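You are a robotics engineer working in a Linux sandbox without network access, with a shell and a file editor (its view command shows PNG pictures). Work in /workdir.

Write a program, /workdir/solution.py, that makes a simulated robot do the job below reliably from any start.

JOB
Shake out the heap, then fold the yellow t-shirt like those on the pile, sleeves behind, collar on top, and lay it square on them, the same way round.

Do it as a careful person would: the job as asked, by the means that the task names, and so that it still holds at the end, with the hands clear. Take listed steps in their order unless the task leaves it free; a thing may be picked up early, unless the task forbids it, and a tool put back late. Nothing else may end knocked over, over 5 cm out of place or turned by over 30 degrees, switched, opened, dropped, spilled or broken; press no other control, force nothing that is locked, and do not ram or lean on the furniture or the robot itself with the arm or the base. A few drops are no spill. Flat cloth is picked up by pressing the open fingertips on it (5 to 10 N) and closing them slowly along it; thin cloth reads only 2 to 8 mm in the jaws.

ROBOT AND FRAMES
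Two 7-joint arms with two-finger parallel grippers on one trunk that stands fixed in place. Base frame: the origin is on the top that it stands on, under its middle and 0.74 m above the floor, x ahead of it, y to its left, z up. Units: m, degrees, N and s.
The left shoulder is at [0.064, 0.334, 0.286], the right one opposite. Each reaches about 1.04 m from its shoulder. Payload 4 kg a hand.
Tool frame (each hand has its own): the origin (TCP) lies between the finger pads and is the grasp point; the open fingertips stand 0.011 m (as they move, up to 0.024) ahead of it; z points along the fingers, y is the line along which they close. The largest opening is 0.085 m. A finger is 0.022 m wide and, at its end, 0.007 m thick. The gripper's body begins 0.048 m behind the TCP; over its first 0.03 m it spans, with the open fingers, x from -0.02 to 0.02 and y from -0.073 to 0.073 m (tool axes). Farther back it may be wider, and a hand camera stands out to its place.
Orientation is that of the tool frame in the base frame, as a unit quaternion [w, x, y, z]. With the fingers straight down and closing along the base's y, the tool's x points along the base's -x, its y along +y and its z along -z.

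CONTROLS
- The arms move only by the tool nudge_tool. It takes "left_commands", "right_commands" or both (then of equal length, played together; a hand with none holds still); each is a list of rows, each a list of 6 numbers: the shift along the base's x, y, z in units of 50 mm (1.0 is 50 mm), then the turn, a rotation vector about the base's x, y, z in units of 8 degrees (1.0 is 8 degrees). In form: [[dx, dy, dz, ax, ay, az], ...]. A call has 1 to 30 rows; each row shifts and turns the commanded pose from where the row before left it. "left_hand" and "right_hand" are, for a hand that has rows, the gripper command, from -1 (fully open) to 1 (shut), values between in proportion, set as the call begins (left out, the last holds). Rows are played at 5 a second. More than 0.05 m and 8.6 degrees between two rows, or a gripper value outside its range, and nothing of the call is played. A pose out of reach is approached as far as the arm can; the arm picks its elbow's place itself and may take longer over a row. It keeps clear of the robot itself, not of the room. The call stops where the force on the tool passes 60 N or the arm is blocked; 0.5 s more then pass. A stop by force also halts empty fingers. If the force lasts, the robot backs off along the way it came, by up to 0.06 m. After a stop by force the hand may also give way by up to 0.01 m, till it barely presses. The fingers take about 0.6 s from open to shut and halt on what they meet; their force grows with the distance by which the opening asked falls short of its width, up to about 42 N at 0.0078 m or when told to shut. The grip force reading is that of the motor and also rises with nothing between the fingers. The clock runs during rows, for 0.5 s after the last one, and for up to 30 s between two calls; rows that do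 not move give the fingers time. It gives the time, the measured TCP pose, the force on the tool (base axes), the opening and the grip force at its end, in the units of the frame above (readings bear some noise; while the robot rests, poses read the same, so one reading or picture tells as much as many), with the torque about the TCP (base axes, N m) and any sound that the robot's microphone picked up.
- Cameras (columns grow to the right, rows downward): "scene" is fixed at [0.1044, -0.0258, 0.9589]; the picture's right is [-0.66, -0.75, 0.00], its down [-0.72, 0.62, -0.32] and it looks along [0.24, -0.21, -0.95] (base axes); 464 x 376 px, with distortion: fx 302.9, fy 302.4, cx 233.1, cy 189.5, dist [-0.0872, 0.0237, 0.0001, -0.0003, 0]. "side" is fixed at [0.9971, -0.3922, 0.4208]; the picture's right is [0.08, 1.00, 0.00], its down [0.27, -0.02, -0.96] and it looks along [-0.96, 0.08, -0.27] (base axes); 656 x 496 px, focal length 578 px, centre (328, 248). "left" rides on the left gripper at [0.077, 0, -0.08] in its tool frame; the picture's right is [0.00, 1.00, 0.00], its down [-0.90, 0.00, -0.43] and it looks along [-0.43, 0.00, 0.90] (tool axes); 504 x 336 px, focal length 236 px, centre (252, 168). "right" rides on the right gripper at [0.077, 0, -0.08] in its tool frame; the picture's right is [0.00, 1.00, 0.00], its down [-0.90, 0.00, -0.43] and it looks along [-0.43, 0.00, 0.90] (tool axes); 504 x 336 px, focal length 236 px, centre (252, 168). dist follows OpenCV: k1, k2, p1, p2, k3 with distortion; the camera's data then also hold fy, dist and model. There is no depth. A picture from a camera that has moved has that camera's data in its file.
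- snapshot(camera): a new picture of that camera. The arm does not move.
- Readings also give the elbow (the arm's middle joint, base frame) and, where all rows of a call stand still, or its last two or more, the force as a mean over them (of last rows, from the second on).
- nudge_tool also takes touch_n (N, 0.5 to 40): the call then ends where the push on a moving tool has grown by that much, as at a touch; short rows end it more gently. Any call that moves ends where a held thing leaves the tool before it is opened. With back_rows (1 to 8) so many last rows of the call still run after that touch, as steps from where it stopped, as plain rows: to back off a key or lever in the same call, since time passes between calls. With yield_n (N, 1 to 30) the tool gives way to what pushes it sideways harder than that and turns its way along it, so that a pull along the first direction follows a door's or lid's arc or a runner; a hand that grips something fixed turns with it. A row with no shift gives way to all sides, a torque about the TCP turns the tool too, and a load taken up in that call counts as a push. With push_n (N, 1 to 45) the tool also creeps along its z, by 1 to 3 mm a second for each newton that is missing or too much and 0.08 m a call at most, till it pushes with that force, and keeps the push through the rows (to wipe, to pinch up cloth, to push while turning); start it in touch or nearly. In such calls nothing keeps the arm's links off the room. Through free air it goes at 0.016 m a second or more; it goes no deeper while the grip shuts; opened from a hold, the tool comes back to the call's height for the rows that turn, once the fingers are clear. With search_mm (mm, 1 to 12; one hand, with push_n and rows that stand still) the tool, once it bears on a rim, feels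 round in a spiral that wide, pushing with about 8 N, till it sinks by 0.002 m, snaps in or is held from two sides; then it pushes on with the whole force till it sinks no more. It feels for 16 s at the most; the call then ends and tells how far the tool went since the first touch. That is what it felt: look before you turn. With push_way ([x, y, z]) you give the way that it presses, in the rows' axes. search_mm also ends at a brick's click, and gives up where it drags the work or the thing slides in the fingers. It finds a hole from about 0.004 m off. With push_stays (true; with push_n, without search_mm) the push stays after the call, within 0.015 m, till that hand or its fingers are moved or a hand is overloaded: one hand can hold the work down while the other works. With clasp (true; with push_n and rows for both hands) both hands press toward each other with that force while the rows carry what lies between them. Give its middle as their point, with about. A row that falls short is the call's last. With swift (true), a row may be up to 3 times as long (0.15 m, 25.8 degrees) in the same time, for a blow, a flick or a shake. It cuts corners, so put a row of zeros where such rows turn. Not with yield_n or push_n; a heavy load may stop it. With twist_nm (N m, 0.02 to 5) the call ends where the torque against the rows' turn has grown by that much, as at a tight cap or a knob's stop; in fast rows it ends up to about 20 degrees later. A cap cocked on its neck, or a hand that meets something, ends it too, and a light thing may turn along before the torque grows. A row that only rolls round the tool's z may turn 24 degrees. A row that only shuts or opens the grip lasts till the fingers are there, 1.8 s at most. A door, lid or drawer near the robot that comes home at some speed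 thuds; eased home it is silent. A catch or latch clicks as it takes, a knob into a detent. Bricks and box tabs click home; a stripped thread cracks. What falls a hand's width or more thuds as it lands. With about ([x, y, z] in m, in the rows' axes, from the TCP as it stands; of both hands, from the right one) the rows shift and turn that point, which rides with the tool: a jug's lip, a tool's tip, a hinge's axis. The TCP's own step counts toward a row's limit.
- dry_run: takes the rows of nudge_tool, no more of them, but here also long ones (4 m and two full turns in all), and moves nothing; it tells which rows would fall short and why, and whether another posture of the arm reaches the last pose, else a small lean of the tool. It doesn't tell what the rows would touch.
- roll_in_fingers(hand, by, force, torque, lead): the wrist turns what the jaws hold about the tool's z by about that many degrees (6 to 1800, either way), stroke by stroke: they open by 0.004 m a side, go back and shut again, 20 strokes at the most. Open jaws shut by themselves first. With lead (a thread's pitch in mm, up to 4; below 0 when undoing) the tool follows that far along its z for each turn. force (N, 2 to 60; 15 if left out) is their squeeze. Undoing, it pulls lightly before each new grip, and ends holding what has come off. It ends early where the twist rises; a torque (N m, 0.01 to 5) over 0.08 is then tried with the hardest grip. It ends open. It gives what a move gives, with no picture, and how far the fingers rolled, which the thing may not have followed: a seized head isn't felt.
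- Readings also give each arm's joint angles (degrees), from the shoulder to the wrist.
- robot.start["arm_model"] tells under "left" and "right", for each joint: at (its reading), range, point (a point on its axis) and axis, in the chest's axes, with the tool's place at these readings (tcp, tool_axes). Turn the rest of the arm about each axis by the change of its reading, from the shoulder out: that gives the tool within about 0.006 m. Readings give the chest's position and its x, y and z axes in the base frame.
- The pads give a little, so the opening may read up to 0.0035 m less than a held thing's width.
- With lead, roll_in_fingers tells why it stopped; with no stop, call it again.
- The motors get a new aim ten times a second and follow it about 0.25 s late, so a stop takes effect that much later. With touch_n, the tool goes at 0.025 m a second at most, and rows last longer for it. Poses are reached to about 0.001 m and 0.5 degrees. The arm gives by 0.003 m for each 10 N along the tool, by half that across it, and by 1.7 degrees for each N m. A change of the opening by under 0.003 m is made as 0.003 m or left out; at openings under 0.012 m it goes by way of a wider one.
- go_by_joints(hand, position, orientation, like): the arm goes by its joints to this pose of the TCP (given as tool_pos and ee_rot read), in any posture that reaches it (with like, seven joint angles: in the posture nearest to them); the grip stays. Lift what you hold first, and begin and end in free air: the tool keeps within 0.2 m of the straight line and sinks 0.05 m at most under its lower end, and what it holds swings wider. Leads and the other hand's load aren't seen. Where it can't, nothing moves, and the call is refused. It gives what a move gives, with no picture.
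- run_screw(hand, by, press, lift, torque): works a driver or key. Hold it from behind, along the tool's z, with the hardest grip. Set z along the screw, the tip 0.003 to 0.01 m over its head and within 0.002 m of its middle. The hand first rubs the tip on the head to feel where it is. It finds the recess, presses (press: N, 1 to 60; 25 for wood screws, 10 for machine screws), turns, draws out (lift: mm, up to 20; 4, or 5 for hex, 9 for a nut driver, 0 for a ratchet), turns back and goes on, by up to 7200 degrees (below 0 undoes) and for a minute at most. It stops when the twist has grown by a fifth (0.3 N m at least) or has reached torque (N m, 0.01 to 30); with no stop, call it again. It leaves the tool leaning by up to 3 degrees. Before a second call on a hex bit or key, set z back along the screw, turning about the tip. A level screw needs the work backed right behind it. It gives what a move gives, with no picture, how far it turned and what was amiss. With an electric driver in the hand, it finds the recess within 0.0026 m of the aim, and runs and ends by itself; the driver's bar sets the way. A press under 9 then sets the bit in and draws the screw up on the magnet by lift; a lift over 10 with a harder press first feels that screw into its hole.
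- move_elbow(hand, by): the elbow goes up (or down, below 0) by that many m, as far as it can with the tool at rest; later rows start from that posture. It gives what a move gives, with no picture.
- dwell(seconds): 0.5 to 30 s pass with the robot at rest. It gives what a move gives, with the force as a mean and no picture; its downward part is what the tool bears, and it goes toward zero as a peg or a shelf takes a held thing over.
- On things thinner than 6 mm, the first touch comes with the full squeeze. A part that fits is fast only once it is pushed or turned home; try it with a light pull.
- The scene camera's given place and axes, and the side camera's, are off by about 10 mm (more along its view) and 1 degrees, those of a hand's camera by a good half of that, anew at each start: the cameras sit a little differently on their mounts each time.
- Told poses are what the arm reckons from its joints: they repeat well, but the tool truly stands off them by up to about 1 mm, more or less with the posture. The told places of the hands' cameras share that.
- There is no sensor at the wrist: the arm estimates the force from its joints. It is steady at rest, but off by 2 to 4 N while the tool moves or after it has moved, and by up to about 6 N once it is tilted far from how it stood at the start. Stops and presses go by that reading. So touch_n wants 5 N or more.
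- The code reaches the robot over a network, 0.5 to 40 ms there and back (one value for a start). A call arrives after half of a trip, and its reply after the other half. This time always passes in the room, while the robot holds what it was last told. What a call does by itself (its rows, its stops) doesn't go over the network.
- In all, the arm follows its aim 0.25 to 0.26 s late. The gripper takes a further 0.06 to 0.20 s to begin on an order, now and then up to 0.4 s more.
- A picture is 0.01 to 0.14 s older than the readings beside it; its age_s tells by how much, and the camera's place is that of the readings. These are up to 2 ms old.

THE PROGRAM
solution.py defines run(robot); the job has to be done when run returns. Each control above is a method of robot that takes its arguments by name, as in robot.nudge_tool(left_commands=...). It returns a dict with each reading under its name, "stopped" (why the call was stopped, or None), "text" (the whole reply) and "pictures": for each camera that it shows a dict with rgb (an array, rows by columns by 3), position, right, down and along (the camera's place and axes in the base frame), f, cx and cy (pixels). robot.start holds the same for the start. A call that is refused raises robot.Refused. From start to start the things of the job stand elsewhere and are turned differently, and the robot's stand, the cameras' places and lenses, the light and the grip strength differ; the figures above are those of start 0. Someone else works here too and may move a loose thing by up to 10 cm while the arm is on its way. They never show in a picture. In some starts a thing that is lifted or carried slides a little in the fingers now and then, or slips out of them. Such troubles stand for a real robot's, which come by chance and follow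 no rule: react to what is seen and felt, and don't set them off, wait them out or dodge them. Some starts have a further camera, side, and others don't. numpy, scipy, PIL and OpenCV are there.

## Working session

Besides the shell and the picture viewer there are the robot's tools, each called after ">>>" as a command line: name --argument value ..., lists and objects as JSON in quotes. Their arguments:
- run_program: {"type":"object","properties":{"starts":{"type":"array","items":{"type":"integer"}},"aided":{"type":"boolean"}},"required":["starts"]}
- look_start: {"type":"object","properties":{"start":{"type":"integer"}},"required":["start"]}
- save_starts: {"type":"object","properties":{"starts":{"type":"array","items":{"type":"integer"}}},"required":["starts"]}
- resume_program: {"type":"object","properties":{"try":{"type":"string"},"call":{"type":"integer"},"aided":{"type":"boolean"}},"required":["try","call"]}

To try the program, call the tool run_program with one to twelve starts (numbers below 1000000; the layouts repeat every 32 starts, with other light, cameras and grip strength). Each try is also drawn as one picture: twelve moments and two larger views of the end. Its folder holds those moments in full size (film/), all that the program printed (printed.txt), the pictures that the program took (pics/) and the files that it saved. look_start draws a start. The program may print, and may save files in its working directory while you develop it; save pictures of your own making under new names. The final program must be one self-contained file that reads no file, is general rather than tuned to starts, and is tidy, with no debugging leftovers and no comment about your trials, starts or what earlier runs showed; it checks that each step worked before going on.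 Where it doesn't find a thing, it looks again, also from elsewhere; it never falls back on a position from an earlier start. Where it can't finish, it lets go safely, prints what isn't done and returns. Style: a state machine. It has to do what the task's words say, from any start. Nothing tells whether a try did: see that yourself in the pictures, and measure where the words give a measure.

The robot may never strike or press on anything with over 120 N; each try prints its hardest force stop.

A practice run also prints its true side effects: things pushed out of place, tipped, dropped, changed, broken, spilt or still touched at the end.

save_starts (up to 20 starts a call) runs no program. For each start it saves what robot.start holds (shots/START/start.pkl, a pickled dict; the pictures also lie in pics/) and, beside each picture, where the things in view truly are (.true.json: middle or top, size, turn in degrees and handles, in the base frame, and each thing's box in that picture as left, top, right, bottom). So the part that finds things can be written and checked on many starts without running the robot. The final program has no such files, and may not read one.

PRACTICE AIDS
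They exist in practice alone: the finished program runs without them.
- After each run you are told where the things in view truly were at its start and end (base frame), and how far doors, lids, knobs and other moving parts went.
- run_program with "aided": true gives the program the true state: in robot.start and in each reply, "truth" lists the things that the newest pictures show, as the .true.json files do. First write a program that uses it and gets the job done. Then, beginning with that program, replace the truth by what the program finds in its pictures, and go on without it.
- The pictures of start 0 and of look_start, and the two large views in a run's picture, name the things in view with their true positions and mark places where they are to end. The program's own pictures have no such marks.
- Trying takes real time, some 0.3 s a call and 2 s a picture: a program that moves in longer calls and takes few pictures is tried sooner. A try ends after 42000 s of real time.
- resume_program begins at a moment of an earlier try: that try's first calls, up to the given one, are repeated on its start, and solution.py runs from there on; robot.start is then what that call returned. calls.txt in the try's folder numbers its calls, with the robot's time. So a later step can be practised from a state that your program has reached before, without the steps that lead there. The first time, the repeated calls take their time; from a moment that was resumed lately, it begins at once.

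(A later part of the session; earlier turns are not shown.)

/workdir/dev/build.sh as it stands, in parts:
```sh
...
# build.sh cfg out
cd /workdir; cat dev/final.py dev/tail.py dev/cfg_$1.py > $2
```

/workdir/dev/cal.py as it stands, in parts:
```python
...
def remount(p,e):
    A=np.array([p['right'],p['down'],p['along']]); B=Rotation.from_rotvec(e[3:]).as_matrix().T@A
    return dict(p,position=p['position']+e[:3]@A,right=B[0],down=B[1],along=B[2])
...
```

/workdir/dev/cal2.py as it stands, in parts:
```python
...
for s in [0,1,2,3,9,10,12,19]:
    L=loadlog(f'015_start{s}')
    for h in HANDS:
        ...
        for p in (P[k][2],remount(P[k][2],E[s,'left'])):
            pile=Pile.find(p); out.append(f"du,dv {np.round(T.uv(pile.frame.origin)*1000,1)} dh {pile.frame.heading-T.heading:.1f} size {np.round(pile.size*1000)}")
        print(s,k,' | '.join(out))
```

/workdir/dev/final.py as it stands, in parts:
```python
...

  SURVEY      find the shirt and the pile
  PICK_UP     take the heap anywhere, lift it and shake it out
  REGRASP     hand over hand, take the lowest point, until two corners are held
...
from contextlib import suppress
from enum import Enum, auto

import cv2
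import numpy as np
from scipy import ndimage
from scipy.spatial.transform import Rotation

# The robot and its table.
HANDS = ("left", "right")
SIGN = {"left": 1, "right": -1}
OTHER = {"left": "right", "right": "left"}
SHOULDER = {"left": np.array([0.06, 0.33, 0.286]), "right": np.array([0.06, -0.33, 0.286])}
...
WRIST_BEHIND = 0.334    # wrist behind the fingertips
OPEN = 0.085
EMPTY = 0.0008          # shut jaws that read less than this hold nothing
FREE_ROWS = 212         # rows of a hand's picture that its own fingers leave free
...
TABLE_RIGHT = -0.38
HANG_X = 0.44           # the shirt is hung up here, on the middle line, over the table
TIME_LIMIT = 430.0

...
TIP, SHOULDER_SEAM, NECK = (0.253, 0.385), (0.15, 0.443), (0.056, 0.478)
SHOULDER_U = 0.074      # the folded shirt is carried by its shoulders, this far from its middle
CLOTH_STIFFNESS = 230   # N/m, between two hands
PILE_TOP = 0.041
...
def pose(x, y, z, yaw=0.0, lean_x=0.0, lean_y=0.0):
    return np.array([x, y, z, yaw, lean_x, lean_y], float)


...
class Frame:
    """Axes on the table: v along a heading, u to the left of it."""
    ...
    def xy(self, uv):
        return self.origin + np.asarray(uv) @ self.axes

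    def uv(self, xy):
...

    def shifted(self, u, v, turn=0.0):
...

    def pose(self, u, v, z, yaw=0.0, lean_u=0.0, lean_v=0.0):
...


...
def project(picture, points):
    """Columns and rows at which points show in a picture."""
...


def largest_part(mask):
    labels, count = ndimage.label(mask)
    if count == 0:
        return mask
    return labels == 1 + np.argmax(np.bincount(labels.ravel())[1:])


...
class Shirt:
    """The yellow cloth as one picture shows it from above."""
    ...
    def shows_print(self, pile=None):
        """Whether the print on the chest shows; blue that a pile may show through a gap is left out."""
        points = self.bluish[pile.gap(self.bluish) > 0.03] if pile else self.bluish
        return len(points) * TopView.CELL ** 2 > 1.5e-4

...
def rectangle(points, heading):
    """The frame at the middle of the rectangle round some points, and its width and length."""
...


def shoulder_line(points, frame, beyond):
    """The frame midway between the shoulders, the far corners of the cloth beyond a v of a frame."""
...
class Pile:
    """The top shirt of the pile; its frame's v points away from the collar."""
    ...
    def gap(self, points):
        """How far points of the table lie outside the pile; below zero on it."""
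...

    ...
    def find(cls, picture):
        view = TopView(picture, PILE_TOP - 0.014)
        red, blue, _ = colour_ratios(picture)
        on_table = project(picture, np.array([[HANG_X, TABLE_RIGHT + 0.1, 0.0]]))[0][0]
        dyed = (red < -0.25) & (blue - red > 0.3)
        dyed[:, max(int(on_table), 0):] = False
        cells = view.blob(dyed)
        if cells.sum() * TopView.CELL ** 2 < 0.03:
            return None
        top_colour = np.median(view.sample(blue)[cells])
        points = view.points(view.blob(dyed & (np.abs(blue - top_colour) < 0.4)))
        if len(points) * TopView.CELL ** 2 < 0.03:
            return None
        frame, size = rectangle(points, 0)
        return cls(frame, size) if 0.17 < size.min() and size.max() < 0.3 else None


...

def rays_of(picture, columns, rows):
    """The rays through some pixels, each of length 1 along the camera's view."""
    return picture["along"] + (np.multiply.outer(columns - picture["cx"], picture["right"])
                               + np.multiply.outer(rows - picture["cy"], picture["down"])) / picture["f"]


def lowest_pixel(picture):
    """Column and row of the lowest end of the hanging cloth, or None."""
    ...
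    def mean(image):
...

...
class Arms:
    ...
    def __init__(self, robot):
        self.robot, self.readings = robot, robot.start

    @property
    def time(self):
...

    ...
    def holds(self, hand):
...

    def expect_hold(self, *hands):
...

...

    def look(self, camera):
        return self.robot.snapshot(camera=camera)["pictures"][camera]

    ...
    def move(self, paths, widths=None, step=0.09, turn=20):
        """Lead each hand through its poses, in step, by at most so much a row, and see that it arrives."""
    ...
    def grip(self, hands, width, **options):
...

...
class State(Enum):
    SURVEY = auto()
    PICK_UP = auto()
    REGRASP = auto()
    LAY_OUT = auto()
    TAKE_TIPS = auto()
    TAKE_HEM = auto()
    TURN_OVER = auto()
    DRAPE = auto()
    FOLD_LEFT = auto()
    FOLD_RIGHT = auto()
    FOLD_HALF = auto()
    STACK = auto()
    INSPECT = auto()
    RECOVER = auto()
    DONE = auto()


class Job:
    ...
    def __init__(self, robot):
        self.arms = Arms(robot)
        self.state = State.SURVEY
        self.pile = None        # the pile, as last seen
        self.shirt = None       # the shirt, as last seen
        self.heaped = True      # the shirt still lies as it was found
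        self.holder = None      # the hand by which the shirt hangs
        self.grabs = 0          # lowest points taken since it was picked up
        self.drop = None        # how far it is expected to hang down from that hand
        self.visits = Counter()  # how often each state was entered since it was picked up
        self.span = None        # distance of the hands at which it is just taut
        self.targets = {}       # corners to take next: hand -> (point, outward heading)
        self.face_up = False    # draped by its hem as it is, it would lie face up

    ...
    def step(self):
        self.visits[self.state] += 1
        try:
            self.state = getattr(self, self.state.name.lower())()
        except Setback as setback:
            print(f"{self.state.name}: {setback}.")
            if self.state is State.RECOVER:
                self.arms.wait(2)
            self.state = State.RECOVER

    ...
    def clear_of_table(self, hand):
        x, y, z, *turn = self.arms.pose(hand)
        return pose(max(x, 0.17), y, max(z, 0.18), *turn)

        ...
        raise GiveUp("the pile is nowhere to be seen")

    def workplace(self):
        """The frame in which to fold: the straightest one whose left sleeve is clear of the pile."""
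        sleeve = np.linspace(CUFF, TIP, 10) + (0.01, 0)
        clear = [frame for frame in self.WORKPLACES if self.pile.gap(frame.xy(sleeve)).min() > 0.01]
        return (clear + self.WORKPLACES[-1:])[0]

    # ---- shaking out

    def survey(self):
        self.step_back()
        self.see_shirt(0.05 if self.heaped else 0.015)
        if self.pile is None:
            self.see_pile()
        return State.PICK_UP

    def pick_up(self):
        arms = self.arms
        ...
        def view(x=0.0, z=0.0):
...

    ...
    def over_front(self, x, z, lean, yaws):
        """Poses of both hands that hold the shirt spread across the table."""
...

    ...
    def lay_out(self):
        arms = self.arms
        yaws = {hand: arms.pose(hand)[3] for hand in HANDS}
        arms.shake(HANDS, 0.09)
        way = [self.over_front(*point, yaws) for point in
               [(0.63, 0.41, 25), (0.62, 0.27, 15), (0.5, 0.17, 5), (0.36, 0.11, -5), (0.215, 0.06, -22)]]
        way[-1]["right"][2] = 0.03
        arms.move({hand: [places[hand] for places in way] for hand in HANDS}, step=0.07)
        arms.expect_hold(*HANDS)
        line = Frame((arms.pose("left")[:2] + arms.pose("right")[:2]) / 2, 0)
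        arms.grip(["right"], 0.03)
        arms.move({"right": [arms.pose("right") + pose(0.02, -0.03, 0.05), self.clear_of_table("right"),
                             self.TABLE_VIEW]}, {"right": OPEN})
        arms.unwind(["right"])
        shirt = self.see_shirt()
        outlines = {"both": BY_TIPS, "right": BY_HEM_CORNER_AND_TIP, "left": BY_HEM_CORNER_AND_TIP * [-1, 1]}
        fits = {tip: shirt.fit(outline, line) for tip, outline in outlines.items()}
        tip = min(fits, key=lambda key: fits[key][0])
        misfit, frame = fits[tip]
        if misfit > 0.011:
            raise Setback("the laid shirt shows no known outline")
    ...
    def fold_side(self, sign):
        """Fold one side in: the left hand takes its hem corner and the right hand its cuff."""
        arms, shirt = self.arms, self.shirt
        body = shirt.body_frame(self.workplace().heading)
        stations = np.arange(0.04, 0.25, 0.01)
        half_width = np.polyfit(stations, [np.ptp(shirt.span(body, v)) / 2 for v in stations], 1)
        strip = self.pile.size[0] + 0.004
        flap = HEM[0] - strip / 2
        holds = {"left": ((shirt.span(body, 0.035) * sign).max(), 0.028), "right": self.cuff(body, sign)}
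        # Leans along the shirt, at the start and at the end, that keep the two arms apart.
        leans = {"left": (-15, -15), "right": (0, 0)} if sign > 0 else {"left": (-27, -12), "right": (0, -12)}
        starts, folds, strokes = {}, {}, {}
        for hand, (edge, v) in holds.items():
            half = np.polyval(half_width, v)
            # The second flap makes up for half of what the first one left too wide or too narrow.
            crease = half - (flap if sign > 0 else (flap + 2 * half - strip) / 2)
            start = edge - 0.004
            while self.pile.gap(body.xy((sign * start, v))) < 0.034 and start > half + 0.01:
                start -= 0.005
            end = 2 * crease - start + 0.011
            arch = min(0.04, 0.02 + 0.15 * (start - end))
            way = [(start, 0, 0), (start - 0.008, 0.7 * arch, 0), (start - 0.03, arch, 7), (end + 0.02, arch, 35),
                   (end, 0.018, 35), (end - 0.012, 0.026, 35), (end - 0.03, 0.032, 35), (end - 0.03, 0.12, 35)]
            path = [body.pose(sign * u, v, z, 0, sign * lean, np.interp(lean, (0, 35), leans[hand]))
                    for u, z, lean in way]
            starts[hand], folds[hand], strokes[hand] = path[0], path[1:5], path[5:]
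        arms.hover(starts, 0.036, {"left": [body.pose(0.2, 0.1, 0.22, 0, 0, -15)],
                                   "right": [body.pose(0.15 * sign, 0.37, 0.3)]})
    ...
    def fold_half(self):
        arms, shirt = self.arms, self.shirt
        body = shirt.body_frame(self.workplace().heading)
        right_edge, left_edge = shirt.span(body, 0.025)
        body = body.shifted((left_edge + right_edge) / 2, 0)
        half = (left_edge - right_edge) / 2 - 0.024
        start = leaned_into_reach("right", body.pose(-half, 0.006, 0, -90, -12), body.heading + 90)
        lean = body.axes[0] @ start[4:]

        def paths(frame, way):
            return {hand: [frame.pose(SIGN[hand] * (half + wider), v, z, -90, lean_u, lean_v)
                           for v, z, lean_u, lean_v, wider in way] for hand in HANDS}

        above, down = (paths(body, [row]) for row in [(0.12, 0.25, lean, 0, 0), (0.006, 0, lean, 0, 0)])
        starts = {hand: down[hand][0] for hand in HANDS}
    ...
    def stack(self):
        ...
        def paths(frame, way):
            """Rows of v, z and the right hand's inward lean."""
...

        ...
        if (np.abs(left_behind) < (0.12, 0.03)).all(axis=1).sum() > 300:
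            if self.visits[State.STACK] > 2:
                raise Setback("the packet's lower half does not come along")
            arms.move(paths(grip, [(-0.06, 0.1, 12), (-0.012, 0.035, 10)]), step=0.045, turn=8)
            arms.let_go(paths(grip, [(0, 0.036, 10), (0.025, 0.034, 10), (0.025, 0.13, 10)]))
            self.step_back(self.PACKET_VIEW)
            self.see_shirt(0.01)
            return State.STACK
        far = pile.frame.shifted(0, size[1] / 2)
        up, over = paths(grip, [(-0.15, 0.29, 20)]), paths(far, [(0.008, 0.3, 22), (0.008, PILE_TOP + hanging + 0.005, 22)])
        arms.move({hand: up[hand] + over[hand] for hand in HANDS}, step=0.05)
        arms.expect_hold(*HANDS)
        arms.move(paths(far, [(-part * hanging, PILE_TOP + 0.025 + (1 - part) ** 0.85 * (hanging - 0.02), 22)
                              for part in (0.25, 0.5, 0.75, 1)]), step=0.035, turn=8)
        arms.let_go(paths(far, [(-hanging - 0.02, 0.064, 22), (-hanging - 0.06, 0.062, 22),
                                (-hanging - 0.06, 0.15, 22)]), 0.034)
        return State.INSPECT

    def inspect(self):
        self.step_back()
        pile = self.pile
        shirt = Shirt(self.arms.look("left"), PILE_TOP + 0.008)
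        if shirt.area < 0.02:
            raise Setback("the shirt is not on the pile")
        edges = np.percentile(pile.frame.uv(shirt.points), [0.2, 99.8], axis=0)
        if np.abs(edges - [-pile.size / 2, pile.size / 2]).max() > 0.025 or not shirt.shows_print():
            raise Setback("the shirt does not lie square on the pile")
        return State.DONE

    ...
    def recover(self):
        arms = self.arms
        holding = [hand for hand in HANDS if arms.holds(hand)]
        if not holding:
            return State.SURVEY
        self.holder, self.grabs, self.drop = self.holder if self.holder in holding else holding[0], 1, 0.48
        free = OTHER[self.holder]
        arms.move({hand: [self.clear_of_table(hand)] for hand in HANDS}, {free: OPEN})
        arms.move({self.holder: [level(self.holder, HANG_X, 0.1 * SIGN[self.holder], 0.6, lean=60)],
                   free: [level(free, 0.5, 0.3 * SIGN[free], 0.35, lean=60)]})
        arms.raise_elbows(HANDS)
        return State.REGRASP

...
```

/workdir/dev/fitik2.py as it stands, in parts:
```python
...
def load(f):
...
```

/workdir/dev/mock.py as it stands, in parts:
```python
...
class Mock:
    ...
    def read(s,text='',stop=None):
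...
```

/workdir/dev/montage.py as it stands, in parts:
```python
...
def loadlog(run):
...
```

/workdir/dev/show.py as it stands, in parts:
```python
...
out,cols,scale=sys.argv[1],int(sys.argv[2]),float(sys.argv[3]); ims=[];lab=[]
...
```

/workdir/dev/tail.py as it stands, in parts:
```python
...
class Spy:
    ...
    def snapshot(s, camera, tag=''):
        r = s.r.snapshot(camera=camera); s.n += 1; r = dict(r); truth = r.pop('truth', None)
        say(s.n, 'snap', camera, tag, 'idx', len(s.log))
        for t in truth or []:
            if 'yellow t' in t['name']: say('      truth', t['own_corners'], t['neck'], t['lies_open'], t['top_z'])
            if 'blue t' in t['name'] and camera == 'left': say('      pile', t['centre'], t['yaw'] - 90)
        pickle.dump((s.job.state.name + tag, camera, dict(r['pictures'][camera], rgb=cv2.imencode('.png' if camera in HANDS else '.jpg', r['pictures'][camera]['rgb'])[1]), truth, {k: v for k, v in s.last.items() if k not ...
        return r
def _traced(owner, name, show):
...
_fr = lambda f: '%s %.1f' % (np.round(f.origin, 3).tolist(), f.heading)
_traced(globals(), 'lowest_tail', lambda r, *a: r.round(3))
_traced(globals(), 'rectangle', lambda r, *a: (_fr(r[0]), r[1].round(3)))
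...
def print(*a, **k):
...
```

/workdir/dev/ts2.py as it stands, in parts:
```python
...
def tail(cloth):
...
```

View /workdir/view/a.png

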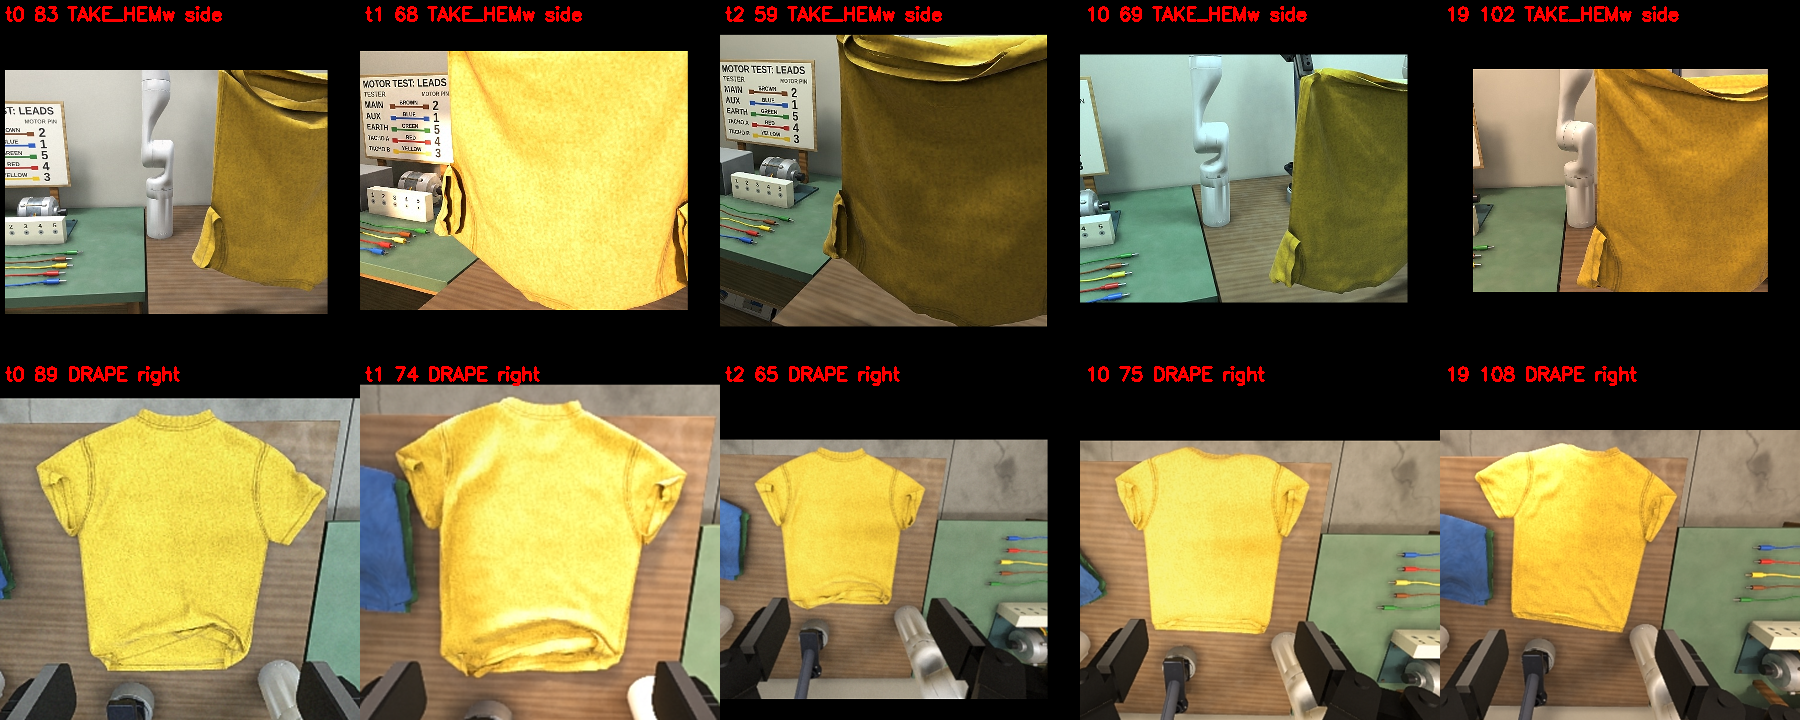

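```bash
cd /workdir; python3 dev/crop.py 5 360 0 010_start9:81,90,99,111 008_start2:14 014_start19:108,113,115,117 014_start0:107; grep -A3 "left_hand=1 right_hand=1" runs/010_start9/log.txt | grep -A2 "FOLD" | cut -c1-120
```

```text
153 FOLD_LEFT nudge 1 push_n=7 left_hand=1 right_hand=1 t 157.6 real 4797 stop None
      l [0.184, 0.073, 0.005] [-9, -15, 2] 0.0019 [-1.0, 0.1, 9.6] [24, 43, -39, 126, 28, 31, -73] e [0.32, 0.22, 0.6]
      r [0.523, 0.113, 0.002] [-9, 0, 0] 0.0029 [-0.3, -3.3, 8.2] [49, 61, 12, 59, -12, 61, -46] e [0.31, -0.06, 0.49]
--
171 FOLD_RIGHT nudge 1 push_n=7 left_hand=1 right_hand=1 t 177.4 real 5077 stop None
      l [0.123, -0.255, 0.007] [-10, -26, 4] 0.0019 [-1.6, 1.7, 8.0] [64, 65, -16, 57, -10, 71, -58] e [0.23, -0.01, 0.4
      r [0.476, -0.366, 0.004] [-10, 0, 0] 0.0019 [-0.3, 0.7, 7.1] [3, 39, 11, 113, -15, 29, 9] e [0.33, -0.32, 0.61]
--
188 FOLD_HALF nudge 1 push_n=7 left_hand=1 right_hand=1 t 195.4 real 5334 stop None
      l [0.143, -0.03, 0.006] [-100, -3, -15] 0.0029 [-1.7, 1.9, 8.2] [63, 34, -10, 136, 37, -4, -7] e [0.17, 0.12, 0.63
      r [0.117, -0.165, 0.005] [-101, -3, -15] 0.0032 [1.5, -1.4, 7.8] [86, 33, 17, 142, -19, 22, -152] e [0.08, -0.1, 0
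```

View /workdir/view/a.png

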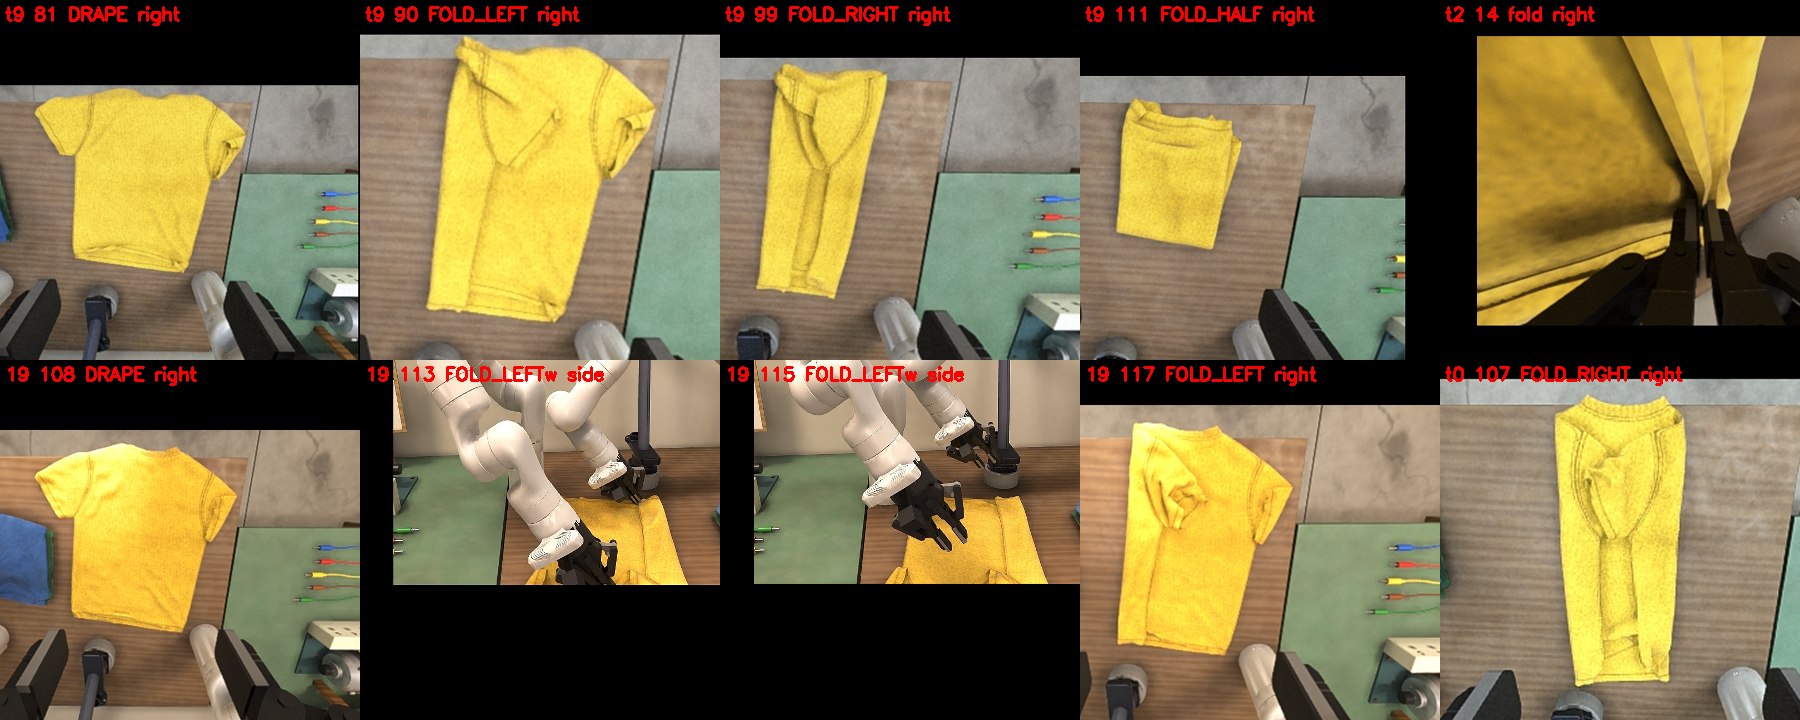

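```bash
cd /workdir; cat dev/endv.py; cat > dev/t1.py <<'EOF'
from cal import *
import pickle
E=pickle.load(open('/workdir/dev/mounts.pkl','rb'))
for s,ip,ie,hands in [(2,95,136,((0.314,0.384),(0.267,0.243),(0.473,-0.026),(0.465,-0.172))),(10,105,146,((0.206,0.374),(0.276,0.244),(0.494,-0.054),(0.49,-0.2)))]:
    L=loadlog(f'014_start{s}')
    p=remount(L[ip][2],E[s,'right'])
    for z in (0.005,0.01,0.02):
        sh=Shirt(p,z); fr,size=rectangle(sh.points,0); sl=shoulder_line(sh.points,fr,0)
        print(s,'z',z,'packet',fr.origin.round(3),round(fr.heading,1),size.round(3),'shoulder',fr.uv(sl.origin).round(3),'grips',fr.uv(np.array(hands[2:])).round(3).tolist())
    t=[t for t in L[ip][3] if 'yellow t' in t['name']][0]; print('   truth corners',fr.uv(np.array(t['corners'])).round(3).tolist(),'neck',fr.uv(t['neck']).round(3))
    t=[t for t in L[ie][3] if 'blue t' in t['name']][0]; T=Frame(t['centre'][:2],t['yaw']-90)
    q=remount(L[ie][2],E[s,'left'])
    for z in (0.049,0.058):
        sh=Shirt(q,z); uv=T.uv(sh.points); print('   end z',z,np.percentile(uv,[0.2,99.8],axis=0).round(3).T.tolist(), 'mean',uv.mean(0).round(3))
    t=[t for t in L[ie][3] if 'yellow t' in t['name']][0]; print('   truth corners',T.uv(np.array(t['corners'])).round(3).tolist(),'neck',T.uv(t['neck']).round(3),'centre',T.uv(t['centre']).round(3),'hands',T.uv(np.array(hands[:2])).round(3).tolist())
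EOF
cd dev; python3 t1.py
```

```text
"""endv.py run ... : the last INSPECT picture in the true pile's frame, with its rectangle"""
import sys; sys.path.insert(0,'/workdir/dev')
from montage import *
import final as F
ims=[];lab=[]; ppm=1500; H=0.165
for run in sys.argv[1:]:
    run,_,sel=run.partition(':'); L=loadlog(run)
    idx=[int(i) for i in sel.split(',')] if sel else [i for i,l in enumerate(L) if l[0]=='INSPECT' and l[1]=='left'][-1:]
    for i in idx:
        pic=L[i][2]; t=[t for l in L[:i+1] for t in l[3] or [] if 'blue t' in t['name']][-1]; fr=F.Frame(t['centre'][:2],t['yaw']-90)
        z=0.05 if L[i][0].startswith('INSPECT') else 0.032
        u,v=np.meshgrid(np.arange(H,-H,-1/ppm),np.arange(H,-H,-1/ppm)); P=fr.xy(np.dstack([u,v])); c,r=F.project(pic,np.dstack([P,np.full(u.shape,z)]))
        im=cv2.remap(pic['rgb'],c.astype(np.float32),r.astype(np.float32),cv2.INTER_CUBIC)
        for m,col in((0,(255,0,0)),(0.025,(0,255,255)),(-0.025,(0,255,255))):
            a,b=0.1075+m,0.122+m; cv2.rectangle(im,(int((H-a)*ppm),int((H-b)*ppm)),(int((H+a)*ppm),int((H+b)*ppm)),col,1)
        ims.append(im); lab.append(f'{run} {i}')
        if z==0.05:
            uv=fr.uv(F.Shirt(pic,z).points); e=np.percentile(uv,[0.2,99.8],axis=0); rf,size=F.rectangle(F.Shirt(pic,z).points,fr.heading)
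            y=[t for t in L[i][3] if 'yellow t' in t['name']][0]
            print(run,'edges off (near,far,right,left)',np.round([e[0,1]+.122,e[1,1]-.122,e[0,0]+.1075,e[1,0]-.1075],3),'size',size.round(3),'turn %.1f'%(rf.heading-fr.heading),'neck',fr.uv(np.array(y['neck'])).round(3),'top',y['top_z'],'mid',fr.uv(np.array(y['centre'])).round(3))
Image.fromarray(mont(ims,4,1,lab)).save('/workdir/view/a.png')
2 z 0.005 packet [ 0.381 -0.097] -2.9 [0.216 0.241] shoulder [0.001 0.113] grips [[0.076, 0.089], [-0.07, 0.088]]
2 z 0.01 packet [ 0.381 -0.098] -3.2 [0.214 0.239] shoulder [0.001 0.112] grips [[0.077, 0.087], [-0.07, 0.088]]
2 z 0.02 packet [ 0.384 -0.098] -3.0 [0.209 0.232] shoulder [0.001 0.108] grips [[0.077, 0.085], [-0.069, 0.085]]
   truth corners [[0.109, 0.098], [0.099, -0.111], [-0.1, -0.113], [-0.095, 0.098]] neck [0.008 0.111]
   end z 0.049 [[-0.1, 0.118], [-0.114, 0.112]] mean [ 0.011 -0.004]
   end z 0.058 [[-0.097, 0.116], [-0.111, 0.111]] mean [ 0.011 -0.003]
   truth corners [[0.119, 0.107], [0.087, -0.119], [-0.099, -0.099], [-0.09, 0.101]] neck [ 0.011 -0.086] centre [0.01  0.015] hands [[0.081, -0.058], [-0.068, -0.059]]
10 z 0.005 packet [ 0.399 -0.12 ] -1.7 [0.201 0.261] shoulder [0.   0.12] grips [[0.069, 0.093], [-0.077, 0.093]]
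10 z 0.01 packet [ 0.4   -0.121] -1.5 [0.198 0.258] shoulder [0.   0.12] grips [[0.069, 0.092], [-0.077, 0.092]]
10 z 0.02 packet [ 0.401 -0.121] -1.7 [0.194 0.252] shoulder [0.    0.115] grips [[0.069, 0.091], [-0.077, 0.091]]
   truth corners [[-0.099, 0.106], [0.095, 0.116], [0.096, -0.126], [-0.098, -0.117]] neck [0.01  0.121]
   end z 0.049 [[-0.093, 0.11], [-0.102, 0.131]] mean [0.008 0.02 ]
   end z 0.058 [[-0.091, 0.107], [-0.099, 0.13]] mean [0.007 0.021]
   truth corners [[-0.09, 0.132], [0.102, 0.131], [0.097, -0.092], [-0.07, -0.096]] neck [ 0.025 -0.09 ] centre [0.004 0.025] hands [[0.076, -0.054], [-0.072, -0.056]]
```

```bash
cd /workdir; cp dev/final.py dev/final_v3.py; python3 - <<'EOF'
import re
s=open('dev/final.py').read()
def rep(a,b,n=1):
    global s
    assert s.count(a)==n,(a,s.count(a)); s=s.replace(a,b)

rep("""  SURVEY      find the shirt and the pile
""","""  CALIBRATE   find how each hand's camera sits on its mount
  SURVEY      find the shirt and the pile
""")
rep("from enum import Enum, auto\n","from enum import Enum, auto\nfrom itertools import combinations\n")
rep("from scipy import ndimage\n","from scipy import ndimage\nfrom scipy.optimize import least_squares\n")
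rep("TIME_LIMIT = 430.0","TIME_LIMIT = 750.0")
rep("SHOULDER_U = 0.074 ","SHOULDER_U = 0.082 ")
rays='''def rays_of(picture, columns, rows):
    """The rays through some pixels, each of length 1 along the camera's view."""
    return picture["along"] + (np.multiply.outer(columns - picture["cx"], picture["right"])
                               + np.multiply.outer(rows - picture["cy"], picture["down"])) / picture["f"]


'''
rep(rays,"")
rep('''def largest_part(mask):''',rays+'''def remounted(picture, error):
    """The picture with its camera shifted (m) and turned (radians) in the camera's own axes."""
    names = "right", "down", "along"
    axes = np.array([picture[name] for name in names])
    turned = Rotation.from_rotvec(error[3:]).as_matrix().T @ axes
    return {**picture, **dict(zip(names, turned)), "position": picture["position"] + error[:3] @ axes}


def features(picture):
    """Pixels and descriptions of the distinct spots in a hand's picture, its own fingers left out."""
    grey = cv2.cvtColor(picture["rgb"], cv2.COLOR_RGB2GRAY)
    free = np.zeros_like(grey)
    free[:FREE_ROWS - 8] = free[:300, 185:320] = 1
    finder = cv2.SIFT_create(contrastThreshold=0.006, edgeThreshold=8, enable_precise_upscale=True)
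    spots, descriptions = finder.detectAndCompute(grey, free)
    return np.array([spot.pt for spot in spots]), descriptions


def crossing(a, b, pixels_a, pixels_b):
    """By how much the rays through matching pixels of two pictures miss each other, and at what height."""
    rays_a, rays_b = rays_of(a, *pixels_a.T), rays_of(b, *pixels_b.T)
    normals, baseline = np.cross(rays_a, rays_b), b["position"] - a["position"]
    sizes = np.linalg.norm(normals, axis=1) + 1e-9
    depths = np.sum(np.cross(baseline, rays_b) * normals, axis=1) / sizes ** 2
    return normals @ baseline / sizes, a["position"][2] + depths * rays_a[:, 2]


def mounting_error(pictures):
    """The shift and turn of a hand's camera with which its pictures of the table agree best, or None."""
    spots, pairs = [features(picture) for picture in pictures], []
    for a, b in combinations([index for index, (pixels, _) in enumerate(spots) if len(pixels) > 1], 2):
        found = np.array([(best.queryIdx, best.trainIdx)
                          for best, second in cv2.BFMatcher().knnMatch(spots[a][1], spots[b][1], k=2)
                          if best.distance < 0.8 * second.distance], int).reshape(-1, 2)
        pixels_a, pixels_b = spots[a][0][found[:, 0]], spots[b][0][found[:, 1]]
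        miss, height = crossing(pictures[a], pictures[b], pixels_a, pixels_b)
        likely = (np.abs(miss) < 0.025) & (np.abs(height) < 0.12)
        pairs.append((a, b, pixels_a[likely], pixels_b[likely]))

    def misfits(error):
        """The error in parts of a usual one, then the misses in mm."""
        views = [remounted(picture, error) for picture in pictures]
        return np.concatenate([error / np.repeat([0.005, 0.009], 3)]
                              + [1000 * crossing(views[a], views[b], *pixels)[0] for a, b, *pixels in pairs])

    error = np.zeros(6)
    for loss in ("soft_l1", "cauchy"):
        error = least_squares(misfits, error, loss=loss, x_scale=0.005).x
    return error if np.sum(np.abs(misfits(error)) < 1.5) > 60 else None


def largest_part(mask):''')
rep('''        on_table = project(picture, np.array([[HANG_X, TABLE_RIGHT + 0.1, 0.0]]))[0][0]
        dyed = (red < -0.25) & (blue - red > 0.3)
        dyed[:, max(int(on_table), 0):] = False
''','''        rows, columns = np.indices(red.shape)
        rays = rays_of(picture, columns, rows)
        y = picture["position"][1] + rays[..., 1] * picture["position"][2] / np.maximum(-rays[..., 2], 1e-3)
        dyed = (red < -0.25) & (blue - red > 0.3) & (y > TABLE_RIGHT + 0.1)
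''')
rep('''        return cls(frame, size) if 0.17 < size.min() and size.max() < 0.3 else None''',
'''        # Its shaded rim does not show in the top shirt's colour.
        return cls(frame, size + 0.012) if 0.17 < size.min() and size.max() < 0.3 else None''')
rep('''        self.robot, self.readings = robot, robot.start
''','''        self.robot, self.readings = robot, robot.start
        self.mounts = dict.fromkeys(HANDS, np.zeros(6))
''')
rep('''    def look(self, camera):
        return self.robot.snapshot(camera=camera)["pictures"][camera]''','''    def look(self, hand):
        return remounted(self.robot.snapshot(camera=hand)["pictures"][hand], self.mounts[hand])''')
rep("    SURVEY = auto()\n","    CALIBRATE = auto()\n    SURVEY = auto()\n")
rep("self.state = State.SURVEY\n        self.pile","self.state = State.CALIBRATE\n        self.pile")
rep('''        except Setback as setback:
            print(f"{self.state.name}: {setback}.")''','''        except (Setback, ValueError, IndexError) as setback:  # the last two: a picture that makes no sense
            print(f"{self.state.name}: {setback}.")''')
rep('''        x, y, z, *turn = self.arms.pose(hand)
        return pose(max(x, 0.17), y, max(z, 0.18), *turn)''','''        """A hand's pose, taken up from the table and away from the arms' bases and the other hand."""
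        x, y, z, *turn = self.arms.pose(hand)
        too_near = max(0.24 - np.linalg.norm(self.arms.pose(OTHER[hand])[:3] - (x, y, z)), 0)
        return pose(max(x, 0.17), y + SIGN[hand] * too_near / 2, max(z, 0.18), *turn)''')
rep('''self.pile.gap(frame.xy(sleeve)).min() > 0.01]''','''self.pile.gap(frame.xy(sleeve)).min() > 0.004]''')
rep('''    # ---- shaking out

''','''    def calibrate(self):
        arms, pictures = self.arms, {hand: [] for hand in HANDS}
        places = {"left": pose(0.34, 0.25, 0.3), "right": pose(0.38, -0.2, 0.3)}
        arms.move({hand: [self.clear_of_table(hand)] for hand in HANDS}, dict.fromkeys(HANDS, OPEN))
        for change in (pose(0, 0, 0, -90), pose(-0.03, 0, 0.03, 0, 25), pose(0, 0, 0, 90), pose(0, 0, 0.08, 0, 5)):
            arms.move({hand: [places[hand] + change] for hand in HANDS})
            for hand in HANDS:
                pictures[hand].append(arms.look(hand))
        for hand in HANDS:
            error = mounting_error(pictures[hand])
            if error is None:
                print(f"The {hand} camera could not be checked; it is taken to sit as told.")
            else:
                arms.mounts[hand] = error
        return State.SURVEY

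    # ---- shaking out

''')
rep('''        way = [self.over_front(*point, yaws) for point in
               [(0.63, 0.41, 25), (0.62, 0.27, 15), (0.5, 0.17, 5), (0.36, 0.11, -5), (0.215, 0.06, -22)]]
''','''        # Held by its sleeves it is drawn farther, for the whole hem to come onto the table.
        last = (0.16, 0.06, -30) if self.visits[State.TAKE_TIPS] else (0.215, 0.06, -22)
        way = [self.over_front(*point, yaws) for point in
               [(0.63, 0.41, 25), (0.62, 0.27, 15), (0.5, 0.17, 5), (0.36, 0.11, -5), last]]
''')
rep('''arms.pose("right") + pose(0.02, -0.03, 0.05), self.clear_of_table("right"),
                             self.TABLE_VIEW]}, {"right": OPEN})''','''arms.pose("right") + shift for shift in (pose(0.02, -0.03, 0.05), pose(0.05, 0, 0.15))]
                   + [self.TABLE_VIEW]}, {"right": OPEN})''')
rep("strip = self.pile.size[0] + 0.004","strip = self.pile.size[0]")
rep('''            while self.pile.gap(body.xy((sign * start, v))) < 0.034 and start > half + 0.01:
                start -= 0.005
''','''            while self.pile.gap(body.xy((sign * start, v))) < 0.028 and start > half + 0.01:
                start -= 0.005
            while np.linalg.norm(body.xy((sign * (start + 0.025), v)) - SHOULDER["right"][:2]) < BASE_CLEARANCE:
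                start, v = start - 0.002, v + 0.004
''')
rep("OPEN = 0.085\n","BASE_CLEARANCE = 0.082  # from a fingertip to the axis of an arm's base\nOPEN = 0.085\n")
rep('''        half = (left_edge - right_edge) / 2 - 0.024
''','''        half = max((left_edge - right_edge) / 2 - 0.022, 0.076)
''')
rep('''            return {hand: [frame.pose(SIGN[hand] * (half + wider), v, z, -90, lean_u, lean_v)
                           for v, z, lean_u, lean_v, wider in way] for hand in HANDS}
''','''            """Rows of v, z, leans and extra width; the left hand is turned for its camera to miss the right one."""
            return {hand: [frame.pose(SIGN[hand] * (half + wider), v, z, -90 - turn, lean_u,
                                      lean_v + lean_u * np.tan(np.radians(turn)))
                           for v, z, lean_u, lean_v, wider in way] for hand, turn in (("left", 28), ("right", 0))}
''')
rep('''        far = pile.frame.shifted(0, size[1] / 2)
        up, over = paths(grip, [(-0.15, 0.29, 20)]), paths(far, [(0.008, 0.3, 22), (0.008, PILE_TOP + hanging + 0.005, 22)])
        arms.move({hand: up[hand] + over[hand] for hand in HANDS}, step=0.05)
        arms.expect_hold(*HANDS)
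        arms.move(paths(far, [(-part * hanging, PILE_TOP + 0.025 + (1 - part) ** 0.85 * (hanging - 0.02), 22)
                              for part in (0.25, 0.5, 0.75, 1)]), step=0.035, turn=8)
''','''        landing = -0.003, hanging / 2 + 0.032
        up, over = paths(grip, [(-0.15, 0.29, 20)]), paths(pile.frame.shifted(*landing), [(0.008, 0.3, 22)])
        arms.move({hand: up[hand] + over[hand] for hand in HANDS}, step=0.05)
        far = self.pile_below().frame.shifted(*landing)
        arms.move(paths(far, [(0.008, 0.3, 22), (0.008, PILE_TOP + hanging + 0.005, 22)]), step=0.04, turn=8)
        arms.expect_hold(*HANDS)
        arms.move(paths(far, [(-part * hanging, PILE_TOP + 0.025 + (1 - part) ** 0.85 * (hanging - 0.02), 22)
                              for part in (0.25, 0.5, 0.75, 1)]), step=0.035, turn=8)
''')
rep('''    def inspect(self):''','''    def pile_below(self):
        """The pile, looked for again in case it was moved; the hanging packet may hide its far end."""
        seen = Pile.find(self.arms.look("left"))
        if seen:
            frame = seen.frame.shifted(0, (self.pile.size[1] - seen.size[1]) / 2)
            if np.linalg.norm(frame.origin - self.pile.frame.origin) > 0.015:
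                self.pile = Pile(frame, self.pile.size)
        return self.pile

    def inspect(self):''')
rep('''        holding = [hand for hand in HANDS if arms.holds(hand)]
        if not holding:
            return State.SURVEY
        self.holder, self.grabs, self.drop = self.holder if self.holder in holding else holding[0], 1, 0.48
        free = OTHER[self.holder]
''','''        holding = [hand for hand in HANDS if arms.holds(hand)]
        if not holding:
            return State.SURVEY
        self.holder, self.grabs, self.drop = self.holder if self.holder in holding else holding[0], 1, 0.48
        free = OTHER[self.holder]
        if free in holding:
            arms.grip([free], 0.03)
''')
rep("pile.gap(self.bluish) > 0.03]","pile.gap(self.bluish) > 0.024]")
open('dev/final.py','w').write(s)
t=open('dev/tail.py').read()
t=t.replace("_traced(globals(), 'lowest_tail'","_traced(globals(), 'mounting_error', lambda r, *a: None if r is None else (np.round(r[:3] * 1000, 1), np.round(np.degrees(r[3:]), 2)))\n_traced(globals(), 'lowest_tail'")
t=t.replace("dict(r['pictures'][camera], rgb=","dict(remounted(r['pictures'][camera], s.job.arms.mounts[camera]) if camera in HANDS else r['pictures'][camera], rgb=")
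open('dev/tail.py','w').write(t)
EOF
cat > dev/t2.py <<'EOF'
from montage import *
from final import *
import pickle,time
E=pickle.load(open('/workdir/dev/mounts.pkl','rb'))
for s in [0,1,2,3,9,10,12,19]:
    L=loadlog(f'015_start{s}')
    for h in HANDS:
        P=[l[2] for l in L if l[1]==h]; t=time.process_time(); e=mounting_error([P[i] for i in (1,8,3,0)]); print(s,h,np.round((e-E[s,h])[:3]*1000,1),np.round(np.degrees((e-E[s,h])[3:]),2),'%.1fs'%(time.process_time()-t))
    P=[l for l in L if l[1]=='left']
    for k in (0,1,9):
        t=[t for t in P[k][3] if 'blue t' in t['name']][0]; T=Frame(t['centre'][:2],t['yaw']-90); pile=Pile.find(remounted(P[k][2],E[s,'left']))
        print('    ',k,pile and f"du,dv {np.round(T.uv(pile.frame.origin)*1000,1)} dh {pile.frame.heading-T.heading:.1f} size {np.round(pile.size*1000)}")
for s,i in ((2,121),(10,131)):
    L=loadlog(f'014_start{s}'); t=[t for t in L[i][3] if 'blue t' in t['name']][0]; T=Frame(t['centre'][:2],t['yaw']-90); pile=Pile.find(remounted(L[i][2],E[s,'left']))
    print(s,L[i][1],pile and f"du,dv {np.round(T.uv(pile.frame.origin)*1000,1)} dh {pile.frame.heading-T.heading:.1f} size {np.round(pile.size*1000)}")
EOF
cd dev; python3 t2.py; cd ..; python3 dev/show.py a 2 1 014_start2:121,122 014_start10:131,132
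```

```text
0 left [-0.1  0.3  1.4] [ 0.03 -0.04  0.18] 1.1s
0 right [0.5 0.5 0.2] [ 0.08 -0.07  0.07] 1.2s
     0 du,dv [ 1. -1.] dh 0.0 size [218. 244.]
     1 du,dv [ 1.6 -0.7] dh -1.3 size [222. 242.]
     9 du,dv [2. 0.] dh 0.0 size [220. 242.]
1 left [0.3 0.  2.3] [ 0.02 -0.02  0.03] 1.0s
1 right [ 0.4  0.  -0.7] [-0.03 -0.07  0.08] 1.0s
     0 du,dv [-0.9 -0.6] dh -1.4 size [215. 239.]
     1 du,dv [ 4.6 -1.5] dh 1.9 size [210. 243.]
     9 du,dv [-0.6 -0.4] dh -1.1 size [216. 238.]
2 left [ 0.1 -0.3  0.3] [-0.04  0.02 -0.06] 0.8s
2 right [0.6 0.3 0.5] [ 0.05 -0.05 -0.07] 1.2s
     0 du,dv [0.5 1.3] dh -0.4 size [216. 239.]
     1 du,dv [0.6 1.1] dh -0.4 size [219. 240.]
     9 du,dv [0.3 1. ] dh -0.4 size [216. 240.]
3 left [ 0.1 -0.2 -0.5] [ 0.03 -0.02  0.07] 0.9s
3 right [ 0.9 -0.3 -0.3] [-0.02 -0.09 -0.08] 1.0s
     0 du,dv [1.9 0.5] dh -1.5 size [218. 239.]
     1 du,dv [3.5 0.4] dh -0.9 size [221. 241.]
     9 du,dv [2.5 1. ] dh -1.5 size [219. 240.]
9 left [ 0.1  0.3 -3. ] [-0.    0.02 -0.12] 1.0s
9 right [ 0.  -0.2 -0.5] [-0.02  0.03 -0.15] 1.2s
     0 du,dv [2.3 0.3] dh -0.1 size [217. 240.]
     1 du,dv [0.8 0.3] dh -0.9 size [221. 240.]
     9 du,dv [1.5 0.1] dh 0.3 size [218. 242.]
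10 left [0.4 0.4 3. ] [ 0.07 -0.05  0.  ] 1.2s
10 right [ 0.7 -0.1  0.4] [-0.01 -0.06 -0.07] 1.1s
     0 du,dv [0.5 1.5] dh -1.0 size [217. 237.]
     1 du,dv [ 0.5 -0.2] dh -1.5 size [219. 239.]
     9 du,dv [0.8 1.4] dh -0.6 size [217. 238.]
12 left [0.4 0.8 0.9] [ 0.08 -0.05  0.03] 1.4s
12 right [0.4 0.  0. ] [ 0.   -0.05  0.  ] 1.1s
     0 du,dv [ 0.3 -3.2] dh -0.7 size [213. 235.]
     1 du,dv [ 0.5 -5.1] dh -0.2 size [214. 237.]
     9 du,dv [-1.1 -1.7] dh -4.5 size [217. 233.]
19 left [ 0.6  0.  -1.6] [-0.01 -0.09  0.07] 0.8s
19 right [ 0.2 -0.5 -0.8] [-0.06 -0.04 -0.02] 0.9s
     0 du,dv [1.8 0.5] dh 0.5 size [213. 238.]
     1 du,dv [2.6 0.3] dh 0.5 size [215. 240.]
     9 du,dv [1.3 0.9] dh -0.4 size [213. 237.]
2 left du,dv [  0.1 -24.7] dh -8.6 size [224. 194.]
10 left du,dv [  0.  -10.7] dh -4.8 size [217. 214.]
```

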